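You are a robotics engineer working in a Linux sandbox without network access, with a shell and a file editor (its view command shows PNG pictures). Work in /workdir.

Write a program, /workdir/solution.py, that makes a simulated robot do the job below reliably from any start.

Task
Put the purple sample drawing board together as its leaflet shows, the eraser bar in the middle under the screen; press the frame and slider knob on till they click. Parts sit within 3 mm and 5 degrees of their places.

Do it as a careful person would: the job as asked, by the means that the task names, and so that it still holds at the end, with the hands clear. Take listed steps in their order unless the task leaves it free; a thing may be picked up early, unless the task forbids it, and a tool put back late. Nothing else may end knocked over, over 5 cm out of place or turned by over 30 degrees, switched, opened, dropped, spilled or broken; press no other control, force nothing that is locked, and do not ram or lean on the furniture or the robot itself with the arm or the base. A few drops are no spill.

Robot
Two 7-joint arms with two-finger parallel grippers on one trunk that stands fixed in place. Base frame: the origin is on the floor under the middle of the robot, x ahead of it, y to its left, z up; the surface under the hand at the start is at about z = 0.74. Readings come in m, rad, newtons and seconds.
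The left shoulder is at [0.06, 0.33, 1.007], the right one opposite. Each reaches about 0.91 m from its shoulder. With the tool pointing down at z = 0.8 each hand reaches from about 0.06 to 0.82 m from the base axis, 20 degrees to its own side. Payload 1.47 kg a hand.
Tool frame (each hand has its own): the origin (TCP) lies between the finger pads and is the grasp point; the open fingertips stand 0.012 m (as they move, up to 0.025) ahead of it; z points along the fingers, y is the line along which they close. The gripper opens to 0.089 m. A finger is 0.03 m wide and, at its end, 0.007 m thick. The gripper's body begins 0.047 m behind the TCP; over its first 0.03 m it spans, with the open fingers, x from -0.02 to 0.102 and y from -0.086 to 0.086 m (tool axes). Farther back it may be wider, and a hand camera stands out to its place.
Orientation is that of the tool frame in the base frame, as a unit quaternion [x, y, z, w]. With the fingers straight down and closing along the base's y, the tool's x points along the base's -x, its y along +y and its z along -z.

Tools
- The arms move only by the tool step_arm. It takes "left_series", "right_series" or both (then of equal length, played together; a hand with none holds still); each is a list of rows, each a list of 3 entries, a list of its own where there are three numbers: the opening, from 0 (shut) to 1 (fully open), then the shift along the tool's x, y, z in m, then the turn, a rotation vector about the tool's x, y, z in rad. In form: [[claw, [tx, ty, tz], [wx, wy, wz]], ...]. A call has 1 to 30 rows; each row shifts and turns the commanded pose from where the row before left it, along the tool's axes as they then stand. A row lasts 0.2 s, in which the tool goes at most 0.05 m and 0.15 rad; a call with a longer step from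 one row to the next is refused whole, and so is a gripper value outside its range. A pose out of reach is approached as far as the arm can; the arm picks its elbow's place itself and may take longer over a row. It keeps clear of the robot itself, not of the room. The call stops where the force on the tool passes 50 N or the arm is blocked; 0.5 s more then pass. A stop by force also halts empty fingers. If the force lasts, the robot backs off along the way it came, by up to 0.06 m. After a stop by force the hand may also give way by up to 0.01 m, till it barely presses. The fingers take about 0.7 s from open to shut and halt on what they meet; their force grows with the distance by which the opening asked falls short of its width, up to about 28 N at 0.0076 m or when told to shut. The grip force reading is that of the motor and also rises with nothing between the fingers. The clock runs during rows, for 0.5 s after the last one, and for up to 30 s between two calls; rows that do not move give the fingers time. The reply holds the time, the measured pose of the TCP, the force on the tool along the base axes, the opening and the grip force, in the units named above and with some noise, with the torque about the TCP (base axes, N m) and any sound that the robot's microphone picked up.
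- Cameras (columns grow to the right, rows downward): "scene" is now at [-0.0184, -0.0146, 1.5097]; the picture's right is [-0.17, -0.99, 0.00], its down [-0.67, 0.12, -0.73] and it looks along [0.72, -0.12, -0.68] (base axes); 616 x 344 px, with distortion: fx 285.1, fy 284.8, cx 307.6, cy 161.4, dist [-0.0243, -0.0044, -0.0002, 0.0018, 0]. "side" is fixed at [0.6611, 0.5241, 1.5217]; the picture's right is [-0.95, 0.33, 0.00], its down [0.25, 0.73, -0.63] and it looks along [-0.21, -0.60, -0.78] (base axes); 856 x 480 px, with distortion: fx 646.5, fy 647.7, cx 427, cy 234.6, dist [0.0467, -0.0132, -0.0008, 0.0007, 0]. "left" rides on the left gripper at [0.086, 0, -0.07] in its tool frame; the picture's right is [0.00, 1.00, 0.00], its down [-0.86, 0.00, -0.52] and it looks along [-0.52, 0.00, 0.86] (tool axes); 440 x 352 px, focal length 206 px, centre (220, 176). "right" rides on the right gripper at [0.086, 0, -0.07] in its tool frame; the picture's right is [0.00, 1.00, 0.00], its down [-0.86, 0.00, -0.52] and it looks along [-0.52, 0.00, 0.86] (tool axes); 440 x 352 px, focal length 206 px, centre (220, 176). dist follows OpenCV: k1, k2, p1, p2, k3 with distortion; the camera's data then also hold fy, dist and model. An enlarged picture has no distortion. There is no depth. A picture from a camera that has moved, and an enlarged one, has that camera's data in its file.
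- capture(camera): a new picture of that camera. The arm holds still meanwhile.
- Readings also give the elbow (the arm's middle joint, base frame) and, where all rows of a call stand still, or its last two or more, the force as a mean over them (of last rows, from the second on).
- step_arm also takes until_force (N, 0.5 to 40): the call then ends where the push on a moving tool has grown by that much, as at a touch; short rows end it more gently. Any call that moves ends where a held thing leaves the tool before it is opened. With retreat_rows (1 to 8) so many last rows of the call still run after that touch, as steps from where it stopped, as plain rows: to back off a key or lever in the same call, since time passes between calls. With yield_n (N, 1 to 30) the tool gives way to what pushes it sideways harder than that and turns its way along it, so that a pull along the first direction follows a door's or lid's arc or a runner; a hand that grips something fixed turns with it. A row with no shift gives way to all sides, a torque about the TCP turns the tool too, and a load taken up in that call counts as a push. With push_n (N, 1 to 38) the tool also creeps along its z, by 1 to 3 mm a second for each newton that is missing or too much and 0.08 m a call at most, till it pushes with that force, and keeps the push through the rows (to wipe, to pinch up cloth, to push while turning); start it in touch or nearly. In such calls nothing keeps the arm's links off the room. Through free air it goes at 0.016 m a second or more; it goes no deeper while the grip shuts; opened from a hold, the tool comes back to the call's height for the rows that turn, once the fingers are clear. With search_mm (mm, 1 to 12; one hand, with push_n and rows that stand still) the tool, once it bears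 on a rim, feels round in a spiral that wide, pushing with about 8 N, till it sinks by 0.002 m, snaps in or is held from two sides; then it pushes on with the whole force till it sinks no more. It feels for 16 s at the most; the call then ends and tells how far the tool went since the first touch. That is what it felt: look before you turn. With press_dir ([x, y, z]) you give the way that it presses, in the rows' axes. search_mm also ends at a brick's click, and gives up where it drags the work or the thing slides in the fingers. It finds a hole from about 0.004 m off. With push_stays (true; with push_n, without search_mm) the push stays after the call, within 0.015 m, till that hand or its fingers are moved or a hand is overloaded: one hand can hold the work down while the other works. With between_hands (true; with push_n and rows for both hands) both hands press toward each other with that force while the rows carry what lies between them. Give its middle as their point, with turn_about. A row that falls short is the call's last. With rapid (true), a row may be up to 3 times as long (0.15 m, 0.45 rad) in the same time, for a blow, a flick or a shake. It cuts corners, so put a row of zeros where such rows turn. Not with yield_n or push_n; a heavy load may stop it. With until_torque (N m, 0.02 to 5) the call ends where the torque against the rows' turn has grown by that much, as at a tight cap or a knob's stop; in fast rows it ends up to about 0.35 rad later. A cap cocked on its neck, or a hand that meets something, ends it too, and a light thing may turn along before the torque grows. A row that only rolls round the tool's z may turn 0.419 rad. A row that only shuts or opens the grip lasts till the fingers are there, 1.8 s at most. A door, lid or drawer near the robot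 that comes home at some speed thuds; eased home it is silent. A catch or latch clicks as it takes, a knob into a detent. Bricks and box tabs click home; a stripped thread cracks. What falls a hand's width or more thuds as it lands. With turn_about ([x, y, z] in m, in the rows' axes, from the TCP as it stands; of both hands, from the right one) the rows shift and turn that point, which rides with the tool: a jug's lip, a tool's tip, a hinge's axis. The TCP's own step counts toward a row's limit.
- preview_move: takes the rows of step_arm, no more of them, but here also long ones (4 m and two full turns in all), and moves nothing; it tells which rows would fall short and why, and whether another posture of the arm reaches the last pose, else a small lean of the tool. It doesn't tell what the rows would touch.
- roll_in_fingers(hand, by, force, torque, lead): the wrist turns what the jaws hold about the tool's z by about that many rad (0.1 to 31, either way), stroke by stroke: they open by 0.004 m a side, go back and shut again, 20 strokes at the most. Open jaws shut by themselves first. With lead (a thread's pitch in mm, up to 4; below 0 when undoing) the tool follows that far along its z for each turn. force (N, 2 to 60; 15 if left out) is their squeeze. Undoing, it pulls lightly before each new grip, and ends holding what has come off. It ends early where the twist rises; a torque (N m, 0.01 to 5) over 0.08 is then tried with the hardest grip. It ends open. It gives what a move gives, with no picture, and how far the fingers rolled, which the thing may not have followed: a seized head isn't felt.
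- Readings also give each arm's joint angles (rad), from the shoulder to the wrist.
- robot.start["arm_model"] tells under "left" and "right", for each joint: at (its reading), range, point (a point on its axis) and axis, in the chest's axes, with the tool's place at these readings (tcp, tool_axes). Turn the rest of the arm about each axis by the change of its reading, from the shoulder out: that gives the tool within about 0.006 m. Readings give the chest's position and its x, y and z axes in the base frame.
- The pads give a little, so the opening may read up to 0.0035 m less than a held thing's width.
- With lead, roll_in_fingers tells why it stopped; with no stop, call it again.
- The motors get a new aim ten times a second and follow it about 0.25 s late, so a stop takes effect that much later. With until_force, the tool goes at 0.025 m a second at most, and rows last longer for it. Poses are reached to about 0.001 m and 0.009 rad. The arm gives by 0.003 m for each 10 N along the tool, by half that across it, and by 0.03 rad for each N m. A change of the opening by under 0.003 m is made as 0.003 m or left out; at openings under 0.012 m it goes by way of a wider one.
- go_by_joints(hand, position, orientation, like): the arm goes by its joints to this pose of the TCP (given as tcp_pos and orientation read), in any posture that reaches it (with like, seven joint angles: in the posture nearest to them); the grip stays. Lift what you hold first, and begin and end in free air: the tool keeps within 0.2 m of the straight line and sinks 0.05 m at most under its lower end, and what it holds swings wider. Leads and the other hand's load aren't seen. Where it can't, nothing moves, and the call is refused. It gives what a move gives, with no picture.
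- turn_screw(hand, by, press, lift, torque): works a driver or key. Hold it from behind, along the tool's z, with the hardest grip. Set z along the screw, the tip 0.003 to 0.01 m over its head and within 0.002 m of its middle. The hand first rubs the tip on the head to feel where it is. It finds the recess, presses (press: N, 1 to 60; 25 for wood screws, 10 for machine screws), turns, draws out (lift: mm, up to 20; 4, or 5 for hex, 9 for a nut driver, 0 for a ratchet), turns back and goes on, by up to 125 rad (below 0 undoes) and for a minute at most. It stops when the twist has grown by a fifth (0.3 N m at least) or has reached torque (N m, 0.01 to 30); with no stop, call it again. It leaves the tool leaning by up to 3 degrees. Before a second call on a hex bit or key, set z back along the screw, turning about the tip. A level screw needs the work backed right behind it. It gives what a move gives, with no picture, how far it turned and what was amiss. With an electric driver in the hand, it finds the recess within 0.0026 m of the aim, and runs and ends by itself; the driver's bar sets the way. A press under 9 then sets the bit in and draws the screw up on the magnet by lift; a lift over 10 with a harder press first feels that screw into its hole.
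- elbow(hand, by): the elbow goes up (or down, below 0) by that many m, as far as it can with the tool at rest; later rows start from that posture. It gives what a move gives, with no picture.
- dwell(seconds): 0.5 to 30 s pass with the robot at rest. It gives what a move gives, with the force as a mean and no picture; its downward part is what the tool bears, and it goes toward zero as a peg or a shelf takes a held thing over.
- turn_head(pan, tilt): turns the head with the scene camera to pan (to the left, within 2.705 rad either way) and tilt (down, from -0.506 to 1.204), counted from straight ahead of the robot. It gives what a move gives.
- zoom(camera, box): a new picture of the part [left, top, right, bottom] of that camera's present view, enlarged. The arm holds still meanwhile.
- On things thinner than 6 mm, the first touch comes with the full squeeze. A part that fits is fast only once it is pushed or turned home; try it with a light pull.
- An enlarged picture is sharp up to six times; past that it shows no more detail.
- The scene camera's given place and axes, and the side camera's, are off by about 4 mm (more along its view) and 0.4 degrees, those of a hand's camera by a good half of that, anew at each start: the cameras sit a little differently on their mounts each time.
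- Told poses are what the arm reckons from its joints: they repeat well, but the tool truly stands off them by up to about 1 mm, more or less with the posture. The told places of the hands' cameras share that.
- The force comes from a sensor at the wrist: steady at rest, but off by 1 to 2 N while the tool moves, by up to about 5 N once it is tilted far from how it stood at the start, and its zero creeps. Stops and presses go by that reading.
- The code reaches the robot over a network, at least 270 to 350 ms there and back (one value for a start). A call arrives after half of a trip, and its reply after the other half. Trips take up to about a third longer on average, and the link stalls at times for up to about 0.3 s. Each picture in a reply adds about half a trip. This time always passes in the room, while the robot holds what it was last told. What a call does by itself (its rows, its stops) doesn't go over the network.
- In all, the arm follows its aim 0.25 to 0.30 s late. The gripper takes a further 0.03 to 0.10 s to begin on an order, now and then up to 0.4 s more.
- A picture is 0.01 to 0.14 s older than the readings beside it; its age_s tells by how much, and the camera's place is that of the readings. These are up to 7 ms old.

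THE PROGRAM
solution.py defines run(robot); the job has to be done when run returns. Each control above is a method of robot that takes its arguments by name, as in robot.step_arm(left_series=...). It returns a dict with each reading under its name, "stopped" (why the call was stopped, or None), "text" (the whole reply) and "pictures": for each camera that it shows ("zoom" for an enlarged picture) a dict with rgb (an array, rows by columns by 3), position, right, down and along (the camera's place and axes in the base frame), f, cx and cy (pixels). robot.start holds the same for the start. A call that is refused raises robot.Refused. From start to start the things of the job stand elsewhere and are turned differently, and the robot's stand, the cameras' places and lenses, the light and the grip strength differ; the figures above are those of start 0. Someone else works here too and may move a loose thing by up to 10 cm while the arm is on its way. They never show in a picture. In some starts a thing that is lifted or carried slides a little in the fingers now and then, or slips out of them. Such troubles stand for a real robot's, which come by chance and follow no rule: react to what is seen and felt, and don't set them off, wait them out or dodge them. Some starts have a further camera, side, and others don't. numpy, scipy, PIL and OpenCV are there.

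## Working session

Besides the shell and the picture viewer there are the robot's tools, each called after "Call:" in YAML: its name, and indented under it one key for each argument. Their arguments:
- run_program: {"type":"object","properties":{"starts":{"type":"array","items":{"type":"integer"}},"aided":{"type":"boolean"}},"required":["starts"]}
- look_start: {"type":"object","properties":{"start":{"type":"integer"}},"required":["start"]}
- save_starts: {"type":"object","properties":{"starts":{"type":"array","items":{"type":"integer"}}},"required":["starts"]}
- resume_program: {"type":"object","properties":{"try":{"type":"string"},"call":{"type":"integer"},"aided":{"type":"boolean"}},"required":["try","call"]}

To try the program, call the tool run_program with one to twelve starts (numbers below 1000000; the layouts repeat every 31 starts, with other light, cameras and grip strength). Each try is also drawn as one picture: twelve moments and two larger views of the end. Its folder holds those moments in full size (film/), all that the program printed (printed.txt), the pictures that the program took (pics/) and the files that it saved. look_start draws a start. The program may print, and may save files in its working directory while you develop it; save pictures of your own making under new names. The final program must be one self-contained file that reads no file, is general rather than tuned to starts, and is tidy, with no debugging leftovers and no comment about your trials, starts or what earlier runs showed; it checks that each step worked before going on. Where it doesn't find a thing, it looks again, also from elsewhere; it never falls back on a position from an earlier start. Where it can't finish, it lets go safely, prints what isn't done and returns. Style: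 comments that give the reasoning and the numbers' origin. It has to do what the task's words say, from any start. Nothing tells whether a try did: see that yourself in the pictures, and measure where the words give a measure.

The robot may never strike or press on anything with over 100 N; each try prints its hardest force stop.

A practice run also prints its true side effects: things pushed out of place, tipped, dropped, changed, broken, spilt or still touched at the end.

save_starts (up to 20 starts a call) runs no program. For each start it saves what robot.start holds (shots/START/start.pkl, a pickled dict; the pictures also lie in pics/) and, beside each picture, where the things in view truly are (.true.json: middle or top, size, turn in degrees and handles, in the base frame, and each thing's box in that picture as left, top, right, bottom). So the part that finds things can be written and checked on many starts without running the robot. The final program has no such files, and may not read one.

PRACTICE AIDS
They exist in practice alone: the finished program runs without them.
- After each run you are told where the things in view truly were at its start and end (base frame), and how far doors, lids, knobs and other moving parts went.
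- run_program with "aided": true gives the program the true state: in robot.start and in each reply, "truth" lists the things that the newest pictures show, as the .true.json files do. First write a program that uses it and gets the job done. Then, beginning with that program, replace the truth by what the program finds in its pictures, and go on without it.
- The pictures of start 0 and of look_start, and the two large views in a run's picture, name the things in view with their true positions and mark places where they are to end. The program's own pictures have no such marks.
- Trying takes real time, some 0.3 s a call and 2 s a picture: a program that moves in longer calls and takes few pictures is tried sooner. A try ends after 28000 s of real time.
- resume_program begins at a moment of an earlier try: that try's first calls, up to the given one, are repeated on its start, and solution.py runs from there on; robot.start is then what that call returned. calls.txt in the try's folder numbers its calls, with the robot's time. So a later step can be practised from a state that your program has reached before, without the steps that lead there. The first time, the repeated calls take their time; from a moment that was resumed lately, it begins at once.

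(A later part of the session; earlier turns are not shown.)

```bash
cd /workdir; ls; wc -l src/*.py; cat build.sh
```

```text
__pycache__
build.sh
dev_resume.py
exp.py
layouts.txt
lib0.py
m_case.py
m_case2.py
m_case3.py
m_col.py
m_parts.py
measure.py
mont.py
pics
runs
shots
solution.py
src
start0
sub.py
summ.py
t_fit.py
t_plan.py
t_survey.py
tmp
tools_layouts.py
viz.py
   85 src/a_geom.py
  142 src/b_parts.py
   82 src/c_vision.py
  217 src/d_fit.py
  248 src/e_arm.py
  156 src/f_table.py
  201 src/g_plan.py
  483 src/h_job.py
   88 src/z_dev.py
 1702 total
#!/bin/bash
cd /workdir
cat src/[a-y]_*.py > solution.py
[ "$1" = dev ] && cat src/z_dev.py >> solution.py
python3 -m py_compile solution.py && wc -l solution.py
```

```bash
cd /workdir; cat src/a_*.py src/b_*.py src/c_*.py
```

```text
"""Puts the sample drawing board together in the order of its leaflet.

The head camera finds the things by colour and shape. A hand camera then measures each part by
fitting a model's edges to its pictures: on the table, in the fingers over its place, and once
more when it sits. A step that goes wrong is begun again from a new survey of the table.
"""

import collections
import itertools

import cv2
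import numpy as np
from scipy.spatial import ConvexHull
from scipy.spatial.transform import Rotation

MM = 1e-3
DEG = np.pi / 180
UP = np.array([0.0, 0.0, 1.0])
TABLE = 0.74  # height of the table top, from the robot's description


class Trouble(Exception):
    """Something was not as expected, so the step has to be begun again."""


# ---------------------------------------------------------------------------------------------
# Poses (4 x 4 matrices)
# ---------------------------------------------------------------------------------------------

def turn(vector):
    return cv2.Rodrigues(np.asarray(vector, float))[0]


def turn_vector(R):
    return Rotation.from_matrix(R[:3, :3]).as_rotvec()


def pose(position=(0, 0, 0), R=None, yaw=0.0):
    T = np.eye(4)
    T[:3, :3] = turn(UP * yaw) if R is None else R
    T[:3, 3] = position
    return T


def inverse(T):
    return pose(-T[:3, :3].T @ T[:3, 3], T[:3, :3].T)


def carry(T, points):
    return np.asarray(points, float) @ T[:3, :3].T + T[:3, 3]


def shifted(T, shift):
    return pose(T[:3, 3] + shift, T[:3, :3])


def nudged(T, step):
    """T shifted by step[:3] and turned by step[3:] about its own origin, both in the outer axes."""
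    return pose(T[:3, 3] + step[:3], turn(step[3:]) @ T[:3, :3])


def offset(T, reference):
    """The step that nudges reference into T."""
    return np.r_[T[:3, 3] - reference[:3, 3], turn_vector(T[:3, :3] @ reference[:3, :3].T)]


def yaw_of(T):
    return np.arctan2(T[..., 1, 0], T[..., 0, 0])


def tilt_of(T):
    return np.arccos(np.clip(T[2, 2], -1, 1))


def wrap(angle):
    return (angle + np.pi) % (2 * np.pi) - np.pi


def length(vectors):
    return np.linalg.norm(vectors, axis=-1)


def spread(across, up, tilt, yaw):
    """How unsure a pose is: one standard deviation in mm and degrees, as a step for nudged."""
    return np.array([across * MM, across * MM, up * MM, tilt * DEG, tilt * DEG, yaw * DEG])


# ---------------------------------------------------------------------------------------------
# The things. All figures are in mm and were measured in close-up pictures from several sides.
# ---------------------------------------------------------------------------------------------

def rectangle(x0, x1, y0, y1):
    return np.array([(x0, y0), (x1, y0), (x1, y1), (x0, y1)], float)


def circle(radius, centre=(0, 0), corners=32, phase=0.0):
    a = phase + np.arange(corners) * 2 * np.pi / corners
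    return np.column_stack([np.cos(a), np.sin(a)]) * radius + centre


def triangle(inradius, centre=(0, 0)):
    return circle(2 * inradius, centre, 3, np.pi / 2)


def at_height(outline, z):
    return np.column_stack([outline, np.full(len(outline), z)])


def prism(outline, z0, z1):
    return np.vstack([at_height(outline, z0), at_height(outline, z1)])


def lathe(profile, centre=(0, 0)):
    return np.vstack([at_height(circle(r, centre), z) for r, z in profile])


def rounded(radius, z0, z1, fillet):
    """The profile of a cylinder whose upper edge is rounded."""
    return [(radius, z0)] + [(radius - fillet * (1 - np.cos(a)), z1 - fillet * (1 - np.sin(a)))
                             for a in np.linspace(0, np.pi / 2, 5)]


def loop(outline, z):
    points = at_height(outline, z)
    return np.stack([points, np.roll(points, -1, 0)], 1)


def faces_of(solid):
    """Rows (n, d) of a convex solid: inside it n . p + d < 0 for all of them."""
    return np.unique(ConvexHull(solid).equations.round(7), axis=0)


class Part:
    """A thing as a few convex solids, with what the cameras need to know about it.

    tinted: the solids that show its colour. posts: others whose rim can be seen. marks: sharp or
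    printed edges on its top. turns: how many turns about z leave it looking the same.
    """

    def __init__(self, name, colour, solids, tinted=None, posts=(), marks=(), turns=1):
        self.name, self.colour, self.turns = name, colour, turns
        self.solids = [s * MM for s in solids]
        self.tinted = [s * MM for s in tinted or solids]
        self.posts = [s * MM for s in posts]
        self.marks = np.concatenate([np.zeros((0, 2, 3)), *marks]) * MM
        self.faces = [faces_of(s) for s in self.solids]
        self.patch, self.corners = np.vstack(self.tinted), np.vstack(self.solids)
        low, high = self.corners.min(0), self.corners.max(0)
        self.hull_points = np.vstack([self.corners, *(np.linspace(s, s.mean(0), 4).reshape(-1, 3) for s in self.solids)])
        self.middle = (low + high) / 2
        self.radius = length(self.corners - self.middle).max()

    def twins(self, T):
        return np.array([T @ pose(yaw=2 * np.pi * k / self.turns) for k in range(self.turns)])

    def resting(self, T, height):
        return shifted(T, UP * (height - carry(T, self.corners)[:, 2].min()))


ROUND = 24  # turns of a round thing: every 15 degrees is as good as any angle

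# The case: x runs from the stamps' pockets to the stylus slot, y toward the TRY ME sticker.
CASE_TOP = 20
CASE_RIM = np.array([(121.3, 5.8), (116.7, 38.4), (115, 44.6), (112.1, 50.8), (108.4, 56.2),
                     (99.5, 65.1), (95.3, 69.1), (91.4, 71), (87.6, 71.9)])
CASE_RIM = np.vstack([CASE_RIM * signs for signs in ((1, 1), (-1, 1), (1, -1), (-1, -1))])
CASE_BODY = np.vstack([prism(CASE_RIM, 0, 17.9), at_height(CASE_RIM * (0.995, 0.991), 19.4),
                       at_height(CASE_RIM * (0.983, 0.971), CASE_TOP)])
OPENING = np.array([(52.9, -57.9), (52.9, -21.4), (59.4, -21.4), (59.4, 37.4), (14.9, 37.4),
                    (14.9, 52.9)])
OPENING = np.vstack([OPENING, OPENING[::-1] * (-1, 1)])
POCKETS = [triangle(8.9, (-96, 33)), rectangle(-107.4, -84.6, -12.4, 10.4),
           circle(12.4, (-96, -36)), rectangle(89.1, 102.9, -48.9, 46.9)]
PEG_HOLES = [circle(4.75, (x, y), 8, np.pi / 8) for x in (-67, 67) for y in (-30, 46)]
HOLLOWS = ([(OPENING, 12), (rectangle(-14.9, 14.9, 30, 52.9), 9.2),
            (rectangle(-52.9, 52.9, -57.9, 31.9), 5.2)] + [*zip(POCKETS, (13, 13, 13, 14.5))])
CASE = Part("case", "purple", [CASE_BODY],
            marks=[loop(o, CASE_TOP) for o in [OPENING] + POCKETS + PEG_HOLES]
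            + [loop(rectangle(-20.1, 20.1, 56.9, 68.1), 20.2)])

STRIPE = rectangle(-3.85, 3.85, -18.85, 34.95)
ERASER_TOP = np.array([(12.9, -44.5), (12.9, -39), (6, -39), (6, 39), (12.9, 39), (12.9, 44.5)])
ERASER_TOP = np.vstack([ERASER_TOP, ERASER_TOP[::-1] * (-1, 1)])
ERASER_PEG = [lathe([(5.3, 5.6), (5.3, 16)], (0, -39)),
              lathe([(3.5, 16), (3.5, 23), (2.5, 24)], (0, -39))]
ERASER = Part("eraser bar", "black",
              [prism(rectangle(-6, 6, -44.5, 44.5), 0, 5.6),
               prism(rectangle(-12.9, 12.9, 39, 44.5), 0, 5.6),
               prism(rectangle(-12.9, 12.9, -44.5, -39), 0, 5.6), *ERASER_PEG],
              [at_height(STRIPE, 5.7)], ERASER_PEG, [loop(ERASER_TOP, 5.6)])

FACE = rectangle(-56.68, 56.68, -26.63, 26.63)
SCREEN = Part("screen", "white", [prism(rectangle(-59, 59, -29, 29), 0, 7)],
              [at_height(FACE, 7.3)], marks=[loop(rectangle(-59, 59, -29, 29), 7)], turns=2)


def stamp(name, colour, shape, turns):
    """A black printing face, a coloured base and a round handle."""
    coloured = [prism(shape, 1.8, 9), lathe(rounded(6.2, 9, 22, 1.3))]
    return Part(name, colour, [prism(shape, 0, 9), coloured[1]], coloured,
                marks=[loop(shape, 9)], turns=turns)


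STAMPS = [stamp("triangle stamp", "blue", triangle(7.45), 3),
          stamp("square stamp", "yellow", rectangle(-10, 10, -10, 10), 4),
          stamp("round stamp", "red", circle(11), ROUND)]

FRAME_WALL = np.vstack([lathe(rounded(7, 8, 16, 1.8), (x, 40)) for x in (-69, 69)]
                       + [prism(rectangle(-76, 76, 25, 40), 8, 14.2),
                          at_height(rectangle(-74.2, 74.2, 25, 40), 16)])
FRAME_END = np.vstack([prism(rectangle(55, 76, -30, 30), 8, 14.2),
                       at_height(rectangle(55, 74.2, -30, 30), 16)])
FRAME_PLATE = [s * (k, k, 1) for s in (FRAME_WALL, FRAME_END) for k in (1, -1)]
FRAME = Part("frame", "green",
             FRAME_PLATE + [lathe([(3.5, 0), (3.5, 8)], (x, y)) for x in (-67, 67) for y in (-38, 38)],
             FRAME_PLATE, marks=[loop(rectangle(-55, 55, -25, 25), 16)], turns=2)

KNOB = Part("knob", "orange",
            [lathe([(9.8, 0), (10.55, 0.8), (10.55, 10.8), (10.27, 12.45), (9.42, 13.9), (8.68, 14.6),
                    (7.5, 14.8)])],
            marks=[loop(circle(7.48), 14.8), loop(circle(6.95), 14.6)], turns=ROUND)

# The stylus lies along x with its origin on its axis and its tip at -x.
STYLUS = Part("stylus", "pink",
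              [lathe([(4.5, 46), (5.5, 45), (5.5, -31.6), (2, -43), (1, -46)])[:, [2, 0, 1]]])

PARTS = [ERASER, SCREEN, *STAMPS, FRAME, KNOB, STYLUS]  # in the leaflet's order


# ---------------------------------------------------------------------------------------------
# Pictures
# ---------------------------------------------------------------------------------------------

# Hue (degrees), saturation and brightness, once the picture is divided by the table's grey.
# Each range lies round the colour as measured and ends short of its neighbour's.
COLOURS = {"red": ((-12, 9), (0.4, 1), (0.3, 9)), "orange": ((11, 27), (0.58, 1), (0.45, 9)),
           "yellow": ((37, 60), (0.5, 1), (0.4, 9)), "green": ((66, 115), (0.35, 1), (0.3, 9)),
           "blue": ((205, 238), (0.33, 1), (0.3, 9)), "purple": ((250, 288), (0.27, 1), (0.1, 9)),
           "pink": ((315, 345), (0.42, 1), (0.3, 9)), "wood": ((17, 42), (0.17, 0.58), (0.3, 9)),
           "black": ((0, 360), (0, 0.45), (0, 0.52)), "white": ((0, 360), (0, 0.2), (1.2, 9))}


def disc(radius):
    return cv2.getStructuringElement(cv2.MORPH_ELLIPSE, (2 * int(radius) + 1,) * 2)


def grown(image, radius):
    return cv2.dilate(image.view(np.uint8) if image.dtype == bool else image, disc(radius))


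class View:
    """An undistorted picture, divided by the table's grey, and the camera's pose."""

    def __init__(self, rgb, camera, f, centre):
        self.rgb, self.camera, self.f, self.centre = rgb, camera, f, centre
        self.size = np.array(rgb.shape[1::-1])
        self.hsv = cv2.cvtColor(rgb, cv2.COLOR_RGB2HSV)
        self.sway = 0.35 * MM  # by this much a hand camera's told place errs from posture to posture
        self.in_front = []  # (pose, faces) of solids that may hide something, such as fingers

    @staticmethod
    def of(picture, grey=1.0, mount=np.eye(4)):
        axes = np.column_stack([picture[k] for k in ("right", "down", "along")])
        camera = pose(picture["position"], Rotation.from_matrix(axes).as_matrix()) @ mount
        rgb = cv2.GaussianBlur((picture["rgb"] / grey).astype(np.float32), (0, 0), 0.7)
        return View(rgb, camera, picture["f"], np.array([picture["cx"], picture["cy"]]) - 0.5)

    def project(self, points, camera=None):
        p = carry(inverse(self.camera if camera is None else camera), points)
        return self.centre + self.f * p[..., :2] / np.maximum(p[..., 2:], MM)

    def ray(self, uv):
        return self.camera[:3, :3] @ np.r_[(uv - self.centre) / self.f, 1]

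    def on_level(self, uv, z):
        ray = self.ray(uv)
        return self.camera[:3, 3] + ray * (z - self.camera[2, 3]) / ray[2]

    def pixels(self, size, point):
        """How many pixels something of this size spans at that point."""
        return self.f * size / length(point - self.camera[:3, 3])

    def shows(self, uv, margin=0):
        return ((uv >= margin) & (uv <= self.size - 1 - margin)).all(-1)

    def mask(self, colour):
        (h0, h1), (s0, s1), (v0, v1) = COLOURS[colour]
        h, s, v = cv2.split(self.hsv)
        return ((h - h0) % 360 <= h1 - h0) & (s >= s0) & (s <= s1) & (v >= v0) & (v <= v1)

    def tint(self, colour):
        """A picture that falls by 1 or more where the colour ends."""
        h, s, v = cv2.split(self.hsv)
        if colour in ("white", "black"):
            return v * (4 if colour == "white" else -2)
        h0, h1 = COLOURS[colour][0]  # sides seen at a glancing angle keep their hue but look pale
        return np.clip(s / 0.3, 0, 1) * ((h - h0 + 4) % 360 <= h1 - h0 + 8)

    def cover(self, solids, T=np.eye(4)):
        mask = np.zeros(self.rgb.shape[:2], np.uint8)
        for solid in solids:
            uv = np.clip(self.project(carry(T, solid)), -2e4, 2e4)
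            cv2.fillConvexPoly(mask, cv2.convexHull(np.round(uv * 16).astype(np.int32)), 1, shift=4)
        return mask.view(bool)


def sample(image, uv):
    uv = uv.astype(np.float32)
    return cv2.remap(image, uv[..., 0], uv[..., 1], cv2.INTER_LINEAR, borderMode=cv2.BORDER_REPLICATE)
```

```bash
cd /workdir; cat src/d_*.py src/e_*.py
```

```text
# ---------------------------------------------------------------------------------------------
# Finding a part roughly, by the shape of its colour
# ---------------------------------------------------------------------------------------------

def blobs(view, colour):
    """The convex outlines of all spots of one colour. Specks are dropped, thin gaps closed."""
    mask = cv2.morphologyEx(view.mask(colour).view(np.uint8), cv2.MORPH_OPEN, np.ones((2, 2)))
    mask = cv2.morphologyEx(mask, cv2.MORPH_CLOSE, disc(1))
    contours = cv2.findContours(mask, cv2.RETR_LIST, cv2.CHAIN_APPROX_SIMPLE)[0]
    # Outer contours run the other way round than those of holes. They pass through the middles
    # of the rim's pixels, and the even-sized opening moves the spot by one pixel.
    pixel = rectangle(-1.5, -0.5, -1.5, -0.5)
    return [cv2.convexHull((c + pixel).reshape(-1, 2).astype(np.float32))[:, 0]
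            for c in contours if cv2.contourArea(c, oriented=True) < -15]


def centroid(polygon):
    m = cv2.moments(polygon)
    return np.array([m["m10"], m["m01"]]) / m["m00"] if m["m00"] else polygon.mean(0)


def overlap(a, b):
    return cv2.intersectConvexConvex(a, b)[0]


def plausible(view, part, spot, point):
    """Whether the spot is about as large as the part would look at that point."""
    area = cv2.contourArea(spot)
    shape = view.project(carry(pose(point), part.patch)).astype(np.float32)
    if not 0.35 < area / cv2.contourArea(cv2.convexHull(shape)) < 2:
        return False
    if part is not ERASER:
        return True
    around = np.zeros(view.rgb.shape[:2], np.uint8)  # shadows are black too, but lie on nothing white
    cv2.fillConvexPoly(around, np.int32(2 * spot - centroid(spot)), 1)
    return np.sum(view.mask("white") & around.view(bool)) > 0.15 * area


def blob_near(view, part, point):
    """The spot of the part's colour that best agrees with its lying at about this point."""
    around = circle(view.pixels(part.radius + 12 * MM, point), view.project(point)).astype(np.float32)
    spots = [spot for spot in blobs(view, part.colour)
             if plausible(view, part, spot, point) and overlap(spot, around) > 0.4 * cv2.contourArea(spot)]
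    return max(spots, key=lambda spot: overlap(spot, around), default=None)


LEANING, FALLEN = (14,), (35, 65, 90, 112, 180)  # tilts that are tried, in degrees


def attitudes(part, tilts):
    """Turns of the part, 15 degrees apart about its own z, for each tilt in eight directions."""
    leans = [turn(np.array([np.cos(a), np.sin(a), 0]) * tilt * DEG)
             for tilt in tilts for a in np.arange(8 if tilt % 180 else 1) * np.pi / 4]
    return [lean @ turn(UP * spin * DEG) for lean in leans for spin in range(0, 360 // part.turns, 15)]


def match_shape(part, views, spots, turns, floor):
    """Ranks the turns by how well the part's patch then covers one spot in each view.

    Returns (intersection over union, pose). Where the views leave the height open, the part is
    taken to rest at the height floor.
    """
    middles = [centroid(s) for s in spots]
    areas = [cv2.contourArea(s) for s in spots]
    start = views[0].on_level(middles[0], floor + part.middle[2])
    ranked = []
    for R in turns:
        T = part.resting(pose(start - R @ part.patch.mean(0), R), floor)
        weight, pull, agreement = 0.002 * np.outer(UP, UP), np.zeros(3), []
        for view, spot, middle, area in zip(views, spots, middles, areas):
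            shape = cv2.convexHull(view.project(carry(T, part.patch)).astype(np.float32))[:, 0]
            error = middle - centroid(shape)
            common = overlap((shape + error).astype(np.float32), spot)
            agreement.append(common / (area + cv2.contourArea(shape) - common))
            ray = view.ray(middle)
            across = np.eye(3) - np.outer(ray, ray) / (ray @ ray)
            depth = (start - view.camera[:3, 3]) @ view.camera[:3, 2]
            weight = weight + across
            pull += across @ view.camera[:3, :2] @ error * depth / view.f
        ranked.append((np.mean(agreement), shifted(T, np.linalg.solve(weight, pull))))
    return sorted(ranked, key=lambda r: -r[0])


# ---------------------------------------------------------------------------------------------
# Measuring a part exactly, by its edges
# ---------------------------------------------------------------------------------------------

FAINTEST_EDGE = 0.025  # change of colour per pixel, in table greys: about three times the grain
MOUNT_SPREAD = np.array([2.5 * MM] * 3 + [0.25 * DEG] * 3)  # from the robot's description


def behind(points, eye, T, faces, margin):
    """Which points a convex solid, at pose T and thicker by margin, hides from the eye."""
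    local = inverse(T)
    start = carry(local, points) @ faces[:, :3].T + faces[:, 3] - margin
    change = carry(local, eye) @ faces[:, :3].T + faces[:, 3] - margin - start
    crossing = -start / np.where(np.abs(change) < 1e-12, 1e-12, change)
    enters = np.where(change < 0, crossing, 0).max(1, initial=0)
    leaves = np.where(change >= 0, crossing, 1).min(1, initial=1)
    return enters < leaves


def rim(solid, T, view, camera):
    """The edges of a convex solid that bound it in the picture, as pairs of corners."""
    uv = view.project(carry(T, solid), camera).astype(np.float32)
    corners = solid[cv2.convexHull(uv, returnPoints=False)[:, 0]]
    return np.stack([corners, np.roll(corners, -1, 0)], 1)


def edge_points(part, T, view, camera, relief):
    """Points along the edges that the camera sees.

    Returns them in space and in the picture, their normals, and which bound the part's colour.
    """
    groups = [part.tinted, part.posts]
    pieces = [[rim(solid, T, view, camera) for solid in group] for group in groups] + [[part.marks]]
    kinds = np.concatenate([np.full(len(p), kind) for kind, group in enumerate(pieces) for p in group])
    ends = carry(T, np.concatenate(sum(pieces, [])))
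    run = np.diff(view.project(ends, camera), axis=1)[:, 0]
    lengths = np.maximum(length(run), 1e-9)
    total = np.cumsum(lengths)
    along = np.arange(0, total[-1], max(4, total[-1] / 1200))
    k = np.searchsorted(total, along)
    points = ends[k, 1] + ((total[k] - along) / lengths[k])[:, None] * (ends[k, 0] - ends[k, 1])
    uv = view.project(points, camera)
    normals = run[k][:, ::-1] * (1, -1) / lengths[k, None]

    seen = view.shows(uv, 5)
    # A solid's rim is no edge where the next solid of its group goes on beyond it.
    column, row = np.clip(np.round(uv + 2.5 * normals).astype(int), 0, view.size - 1).T
    for kind, group in enumerate(groups):
        seen &= ~((kinds[k] == kind) & view.cover(group, view.camera @ inverse(camera) @ T)[row, column])
    if part is CASE:  # its sides draw in toward the foot, so only their upper edge is sure
        seen &= points[:, 2] > TABLE + 17 * MM
    eye = camera[:3, 3]
    for solid_pose, faces, margin in ([(T, faces, -0.3 * MM) for faces in part.faces]
                                      + [(*solid, 1.5 * MM) for solid in view.in_front]):
        seen[seen] = ~behind(points[seen], eye, solid_pose, faces, margin)
    if relief is not None:
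        seen &= ~relief.hides(points, eye)
    return points[seen], uv[seen], normals[seen], kinds[k][seen] == 0


def nearest_edges(view, uv, normals, radius, tint, tinted):
    """How far along each normal the likeliest edge lies, and whether there is one.

    Where tinted, an edge at which the part's tint ends is preferred to shading and shadows.
    """
    steps = np.arange(-radius - 3, radius + 3.01, 0.5)
    places = uv[:, None] + steps[:, None] * normals[:, None]
    sideways = (normals[:, ::-1] * (1.5, -1.5))[:, None]
    profile = sum(sample(view.rgb, places + k * sideways) for k in (-1, 0, 1)) / 3
    slope = length(profile[:, 2:] - profile[:, :-2])
    inside = sample(tint, places)
    ends = np.clip(inside[:, :-10] - inside[:, 10:], 0, 1)
    before, here, after = slope[:, 3:-5], slope[:, 4:-4], slope[:, 5:-3]
    strength = here * ((here >= before) & (here > after)) * np.where(tinted[:, None], 0.1 + 0.9 * ends, 1)
    steps = steps[5:-5]
    # The square root keeps a strong neighbour from outdoing a fainter edge at the right place.
    best = np.arange(len(uv)), np.argmax(np.sqrt(strength) * np.exp(-(steps / radius) ** 2), 1)
    a, b, c = before[best], here[best], after[best]
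    return steps[best[1]] + 0.25 * (a - c) / np.minimum(a - 2 * b + c, -1e-9), strength[best] > FAINTEST_EDGE


class Fit:
    """Moves a part's model from the pose guess until its edges lie on those in the views.

    unsure: the guess's standard deviations along axes. reach: how far off an edge may begin.
    With calibrate, the camera's seat on the hand is fitted too. The result is the pose T, the
    corrections mount and sways (one for each view), and score: the share of the count visible
    edge points that found an edge.
    """

    def __init__(self, part, guess, views, unsure, reach, relief=None, axes=np.eye(3), calibrate=False):
        scale = np.r_[unsure, MOUNT_SPREAD * calibrate, np.repeat([view.sway for view in views], 3) * (len(views) > 1)]
        tints = [view.tint(part.colour) for view in views]
        widest = max(view.pixels(reach, guess[:3, 3]) for view in views)
        radii = np.geomspace(max(widest, 2.5), 2.5, 2 + int(np.log(max(widest / 2.5, 1)) / np.log(1.6)))
        state = np.zeros(len(scale))
        self.T, self.mount, self.sways = guess, np.eye(4), np.zeros((len(views), 3))
        for radius in [*radii, 2.5]:
            rows, self.count = [np.zeros((0, len(scale) + 2))], 0
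            for i, view in enumerate(views):
                camera = shifted(view.camera @ self.mount, self.sways[i])
                points, uv, normals, tinted = edge_points(part, self.T, view, camera, relief)
                self.count += len(points)
                if not len(points):
                    continue
                error, found = nearest_edges(view, uv, normals, radius, tints[i], tinted)
                # How far each point moves along its normal when it moves in space.
                p = carry(inverse(camera), points)
                g = np.column_stack([normals, -(normals * p[:, :2]).sum(1) / p[:, 2]]) * view.f / p[:, 2:]
                outer = g @ camera[:3, :3].T
                slope = np.zeros((len(points), len(scale)))
                slope[:, :12] = np.hstack([outer @ axes, np.cross(points - self.T[:3, 3], outer) @ axes,
                                           -g, -np.cross(p, g)])
                slope[:, 12 + 3 * i:15 + 3 * i] = -outer
                # In a wide search only the edges of the colour can't be taken for one another.
                trust = np.where(tinted | (part is CASE), 1, (2.5 / radius) ** 2)
                rows.append(np.column_stack([error, trust, slope * scale])[found])
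            rows = np.vstack(rows)
            error, trust, J = rows[:, 0], rows[:, 1], rows[:, 2:]

            # Least squares in which far edges count ever less. Neighbouring points err alike, so
            # each is trusted to 1.5 px only, and less while the search is still wide.
            step = np.zeros(len(scale))
            for tolerance in np.array([3, 3, 2, 1.5, 1, 1, 1, 1]) * max(radius / 5, 0.6):
                weight = trust / ((1 + ((error - J @ step) / tolerance) ** 2) * max(1.5, 0.4 * radius)) ** 2
                step = np.linalg.solve(J.T @ (J * weight[:, None]) + np.eye(len(scale)),
                                       J.T @ (weight * error) - state)
            state += step
            change = state * scale
            self.T = nudged(guess, np.r_[axes @ change[:3], axes @ change[3:6]])
            self.mount, self.sways = nudged(np.eye(4), change[6:12]), change[12:].reshape(-1, 3)
            self.score = np.sum(np.abs(error - J @ step) < 1.1) / max(self.count, 1)


# ---------------------------------------------------------------------------------------------
# The arms
# ---------------------------------------------------------------------------------------------

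FULLY_OPEN = 88.8 * MM
PAD = 15.5  # half a finger's width, in mm
EYE = np.array([0.086, 0, -0.07])  # the hand camera's place in the tool frame
GAZE = np.array([-0.515, 0, 0.857])  # and where it looks
CLEAR_GAZE = np.array([-0.375, 0, 0.927])  # 9 degrees farther from the fingers
LONGEST_REACH = 0.638  # from shoulder to wrist, found with preview_move
TOUCH = 4  # N: twice the error of the force reading on the move
HARDEST_PRESS = 35  # N: push fits take 30 at most, and one more step stays under the stop at 50
GIVE = 0.15 * MM  # the arm's give for each N across the tool, from its description


def tip_reach(gap):
    """How far the fingertips stand ahead of the TCP. They swing on links of 55 mm."""
    return -0.03 + np.sqrt(0.055 ** 2 - (gap / 2 - 0.009) ** 2)


def gripper(gap, opening=None):
    """The hand as boxes (low corner, high corner), with the room it needs between gap and opening."""
    tip, inner, outer = tip_reach(gap) / MM, gap / 2 / MM, (opening or gap) / 2 / MM
    finger = [((-PAD, inner, tip - 40), (PAD, outer + 7, tip)),
              ((-8, outer + 7, tip - 45), (8, outer + 13, tip - 9)),
              ((-14, inner, tip - 60), (14, outer + 24, tip - 40)),
              ((-14, 0, tip - 100), (14, outer + 42, tip - 54))]
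    mirrored = [((low[0], -high[1], low[2]), (high[0], -low[1], high[2])) for low, high in finger]
    body, camera = ((-24, -50, -100), (24, 50, -47)), ((24, -16, -100), (108, 16, -66))
    wrist = ((-56, -48, -200), (48, 48, -80))
    return np.array(finger + mirrored + [body, camera, wrist]) * MM


def skin(boxes):
    """Points on the boxes' faces: 5 mm apart near the fingertips and ever wider behind them."""
    points = []
    for low, high in boxes:
        pitch = 5 * MM + 0.12 * (boxes[0, 1, 2] - high[2])
        grid = np.stack(np.meshgrid(*[np.linspace(a, b, 2 + int((b - a) / pitch)) for a, b in zip(low, high)]), -1)
        points.append(grid[((grid == low) | (grid == high)).any(-1)])
    return np.vstack(points)


def pointing_down(yaw, pitch=0.0):
    """The tool with its camera toward yaw, pitched so that the fingers point that way too."""
    return turn(UP * yaw) @ np.diag([1.0, -1, -1]) @ turn([0, pitch, 0])


def lean_and_yaw(R):
    """Splits the tool's turn into a lean (a level rotation vector) and the yaw of pointing_down."""
    axis = np.cross(-UP, R[:3, 2])
    lean = axis / max(length(axis), 1e-12) * np.arctan2(length(axis), -R[2, 2])
    return lean, yaw_of(turn(-lean) @ R[:3, :3])


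class Link:
    """Calls the robot and keeps its newest readings."""

    def __init__(self, robot):
        self.robot, self.readings = robot, dict(robot.start)
        self.clicks = 0  # how many the microphone has picked up

    def __call__(self, control, **arguments):
        try:
            reply = getattr(self.robot, control)(**arguments)
        except self.robot.Refused as refusal:
            raise Trouble(f"{control} was refused: {refusal}") from None
        self.readings.update(reply)
        self.clicks += any(sound in str(reply.get("heard")) for sound in ("snap", "click"))
        return reply


def table_grey(picture):
    """The colour that this camera gives the table: the median of the pale spots on it."""
    view = View.of(picture)
    grid = np.stack(np.meshgrid(np.arange(0.3, 0.8, 0.005), np.arange(-0.5, 0.5, 0.005), TABLE), -1)
    uv = view.project(grid.reshape(-1, 3))
    column, row = uv[view.shows(uv)].astype(int).T
    pale = (view.hsv[row, column, 1] < 0.3) & (view.hsv[row, column, 2] > 60)
    return np.median(view.rgb[row[pale], column[pale]], axis=0)


class Arm:
    def __init__(self, link, side):
        self.link, self.side = link, side
        self.sign = 1 if side == "left" else -1
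        self.shoulder = np.array([0.06, 0.33 * self.sign, 1.007])
        self.aim = self.tool  # rows count from the commanded pose, so it is kept track of
        self.opening = FULLY_OPEN
        self.grey = table_grey(link.readings["pictures"][side])
        self.mount = None  # the correction of the camera's seat, once it has been measured
        self.parked = False

    def reading(self, name):
        return self.link.readings[f"{self.side}_{name}"]

    @property
    def tool(self):
        return pose(self.reading("tcp_pos"), Rotation.from_quat(self.reading("orientation")).as_matrix())

    @property
    def gap(self):
        return float(np.clip(self.reading("finger_gap"), 0, FULLY_OPEN))

    # -- what it can reach

    def heading(self, point):
        return np.arctan2(point[..., 1] - self.shoulder[1], point[..., 0] - self.shoulder[0])

    def twist(self, yaw, point):
        """About the last joint's angle from the middle of its range: the camera then faces outward."""
        return wrap(yaw - self.heading(point) + 0.2 * self.sign)

    def strain(self, tools):
        """A cost for each tool pose: 0 if it is easy, infinite if it is out of reach."""
        z = tools[..., :3, 2]
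        back = self.shoulder - (tools[..., :3, 3] - 0.247 * z)  # the flange is 247 mm behind the TCP
        inward = back - z * (back * z).sum(-1, keepdims=True)
        span = length(back - 0.076 * inward / length(inward)[..., None])  # and the wrist 76 mm beside it
        spare = np.minimum(LONGEST_REACH - span, span - 0.19)
        twist = np.abs(self.twist(yaw_of(tools[..., :3, [1, 0]]) + np.pi / 2, tools[..., :3, 3]))
        cost = (np.maximum(0.04 - spare, 0) / 0.025) ** 2 + (np.maximum(twist - 60 * DEG, 0) / (70 * DEG)) ** 2
        return np.where((spare > 0.007) & (twist < 152 * DEG) & (z[..., 2] < -0.4), cost, np.inf)

    def viewpoint(self, point, swing, distance):
        """The tool pose whose camera looks at the point, swung round it, leaning out only as needed."""
        heading = self.heading(point)
        level_axis = np.array([np.sin(heading), -np.cos(heading), 0])
        turns = [turn(level_axis * lean * DEG) @ pointing_down(heading + swing) for lean in range(10, 51, 10)]
        tools = np.array([pose(point - R @ (EYE + CLEAR_GAZE * distance), R) for R in turns])
        cost = self.strain(tools) + 0.3 * np.arange(len(tools))
        if not np.isfinite(cost.min()):
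            raise Trouble(f"the {self.side} hand can't look there")
        return tools[np.argmin(cost)]

    # -- moving

    def route(self, start, goal, stride=0.04):
        """Poses along the straight line, one a row, that keep the last joint within its range."""
        (lean0, yaw0), (lean1, yaw1) = lean_and_yaw(start), lean_and_yaw(goal)
        p0, p1 = start[:3, 3], goal[:3, 3]
        swing = self.twist(yaw1, p1) - self.twist(yaw0, p0) + self.heading(p1) - self.heading(p0)
        if abs(wrap(yaw1 - yaw0)) < 20 * DEG:
            swing = wrap(yaw1 - yaw0)
        elif abs(self.twist(yaw0, p0)) > 2.3:  # near the end of the range only the joint tells which end
            joint = self.sign * self.reading("joint angles")[6]
            swing -= 2 * np.pi * np.round((joint - self.twist(yaw0, p0)) / (2 * np.pi))
        rows = int(np.ceil(max(length(p1 - p0) / stride, (abs(swing) + length(lean1 - lean0)) / 0.14, 1e-9)))
        shares = np.arange(1, rows + 1) / rows
        if rows > 3:  # half steps at both ends, for a gentle start and stop
            shares = np.r_[np.arange(rows) + 0.5, rows] / rows
        return [pose(p0 + s * (p1 - p0), turn(lean0 + s * (lean1 - lean0)) @ pointing_down(yaw0 + s * swing))
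                for s in shares]

    def rows(self, poses):
        steps = [inverse(a) @ b for a, b in zip([self.aim] + poses, poses)]
        return [[self.opening / FULLY_OPEN, s[:3, 3].tolist(), turn_vector(s).tolist()] for s in steps]

    def play(self, poses, **options):
        """Runs through the poses. Returns the last reply, which tells if a force ended the move."""
        self.parked = False
        for first in range(0, len(poses), 30):
            batch = poses[first:first + 30]
            reply = self.link("step_arm", **{f"{self.side}_series": self.rows(batch)}, **options)
            self.aim = self.tool if reply["stopped"] or "push_n" in options else batch[-1]
            if reply["stopped"]:
                break
        if reply["stopped"] and ("left the tool" in reply["stopped"] or not options):
            raise Trouble(reply["stopped"])
        return reply

    def go(self, goal, within=1.5 * MM):
        """Goes straight to the goal, then takes up what the readings say is still missing."""
        for _ in range(4):
            self.play(self.route(self.aim, goal))
            error = offset(goal, self.tool)
            miss = max(length(error[:3]), 0.06 * length(error[3:]))  # a turn counts as at a part's end
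            if miss < within:
                return
            self.aim = self.tool
        self.aim = goal if miss < 3 * MM else self.tool
        if miss >= 3 * MM:
            raise Trouble(f"the {self.side} arm fell short by {miss / MM:.0f} mm")

    def settle(self, goal, points):
        """Corrects the tool until these points of its frame are straight over their goals.

        The joints move in steps that are worth about 0.5 mm, so it takes some luck and patience.
        """
        for tolerance in np.linspace(0.25, 0.5, 7) * MM:
            error = carry(self.tool, points) - carry(goal, points)
            note("      settle", np.r_[offset(self.tool, goal)[:3] / MM, offset(self.tool, goal)[3:] / DEG], round(abs(error[:, :2]).max() / MM, 2))
            if abs(error[:, :2]).max() < tolerance and abs(error[:, 2]).max() < 1.2 * MM:
                return
            self.play([nudged(self.aim, 0.7 * offset(goal, self.tool))])

    def rise(self, distance):
        self.play(self.route(self.aim, shifted(self.aim, UP * distance), stride=0.015))

    def lower(self, distance, force=TOUCH, gently=6 * MM):
        """Goes down until it meets the force, the last stretch at 7 mm/s. Returns whether it did."""
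        before = self.reading("contact_force")[2]
        fast = max(distance - gently, 0)
        depths = np.r_[np.linspace(0, fast, 1 + int(np.ceil(fast / (5 * MM))))[1:],
                       np.linspace(fast, distance, 2 + int((distance - fast) / (1.4 * MM)))[1:]]
        reply = self.play([shifted(self.aim, -UP * d) for d in depths], until_force=force)
        return bool(reply["stopped"]) or self.reading("contact_force")[2] - before > 0.75 * force

    def press(self, distance):
        """Goes down to a touch and presses ever harder until there is a click. Returns whether there was.

        Under a push the arm gives way outward by about half of what it gives upward, and would
        shove the work along. So the aim goes inward as it goes down, and yields to what is left.
        """
        clicks, unloaded = self.link.clicks, np.array(self.reading("contact_force"))
        if not self.lower(distance):
            return False
        touch = self.aim
        inward = -turn(UP * self.heading(touch[:3, 3]))[:, 0]
        for _ in range(14):
            force = self.reading("contact_force") - unloaded
            if self.link.clicks > clicks or force[2] > HARDEST_PRESS:
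                break
            self.play([shifted(self.aim, 3 * MM * (0.47 * inward - UP) + GIVE * force * (1, 1, 0))])
        self.play(self.route(self.aim, shifted(touch, UP * 2 * MM), stride=0.01))
        return self.link.clicks > clicks

    def open_to(self, opening):
        self.opening = float(np.clip(opening, 0, FULLY_OPEN))
        self.play([self.aim])

    # -- seeing

    def look(self, point, size):
        """An enlarged picture that spans at least size round the point."""
        tool = self.tool
        axes = np.column_stack([(0, 1, 0), np.cross(GAZE, (0, 1, 0)), GAZE])
        x, y, z = (carry(inverse(tool), point) - EYE) @ axes
        frame = np.array([220, 176])  # half the picture, whose focal length is 206 px
        half = frame * np.clip(206 * size / 2 / z / frame[1], 1 / 6, 1)
        middle = np.clip(frame + 206 * np.array([x, y]) / z, half, 2 * frame - half)
        reply = self.link("zoom", camera=self.side, box=np.r_[middle - half, middle + half].tolist())
        view = View.of(reply["pictures"]["zoom"], self.grey, np.eye(4) if self.mount is None else self.mount)
        view.in_front = [(self.tool, np.block([[np.eye(3), -high[:, None]], [-np.eye(3), low[:, None]]]))
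                         for low, high in gripper(self.gap)[:8]]
        return view
```

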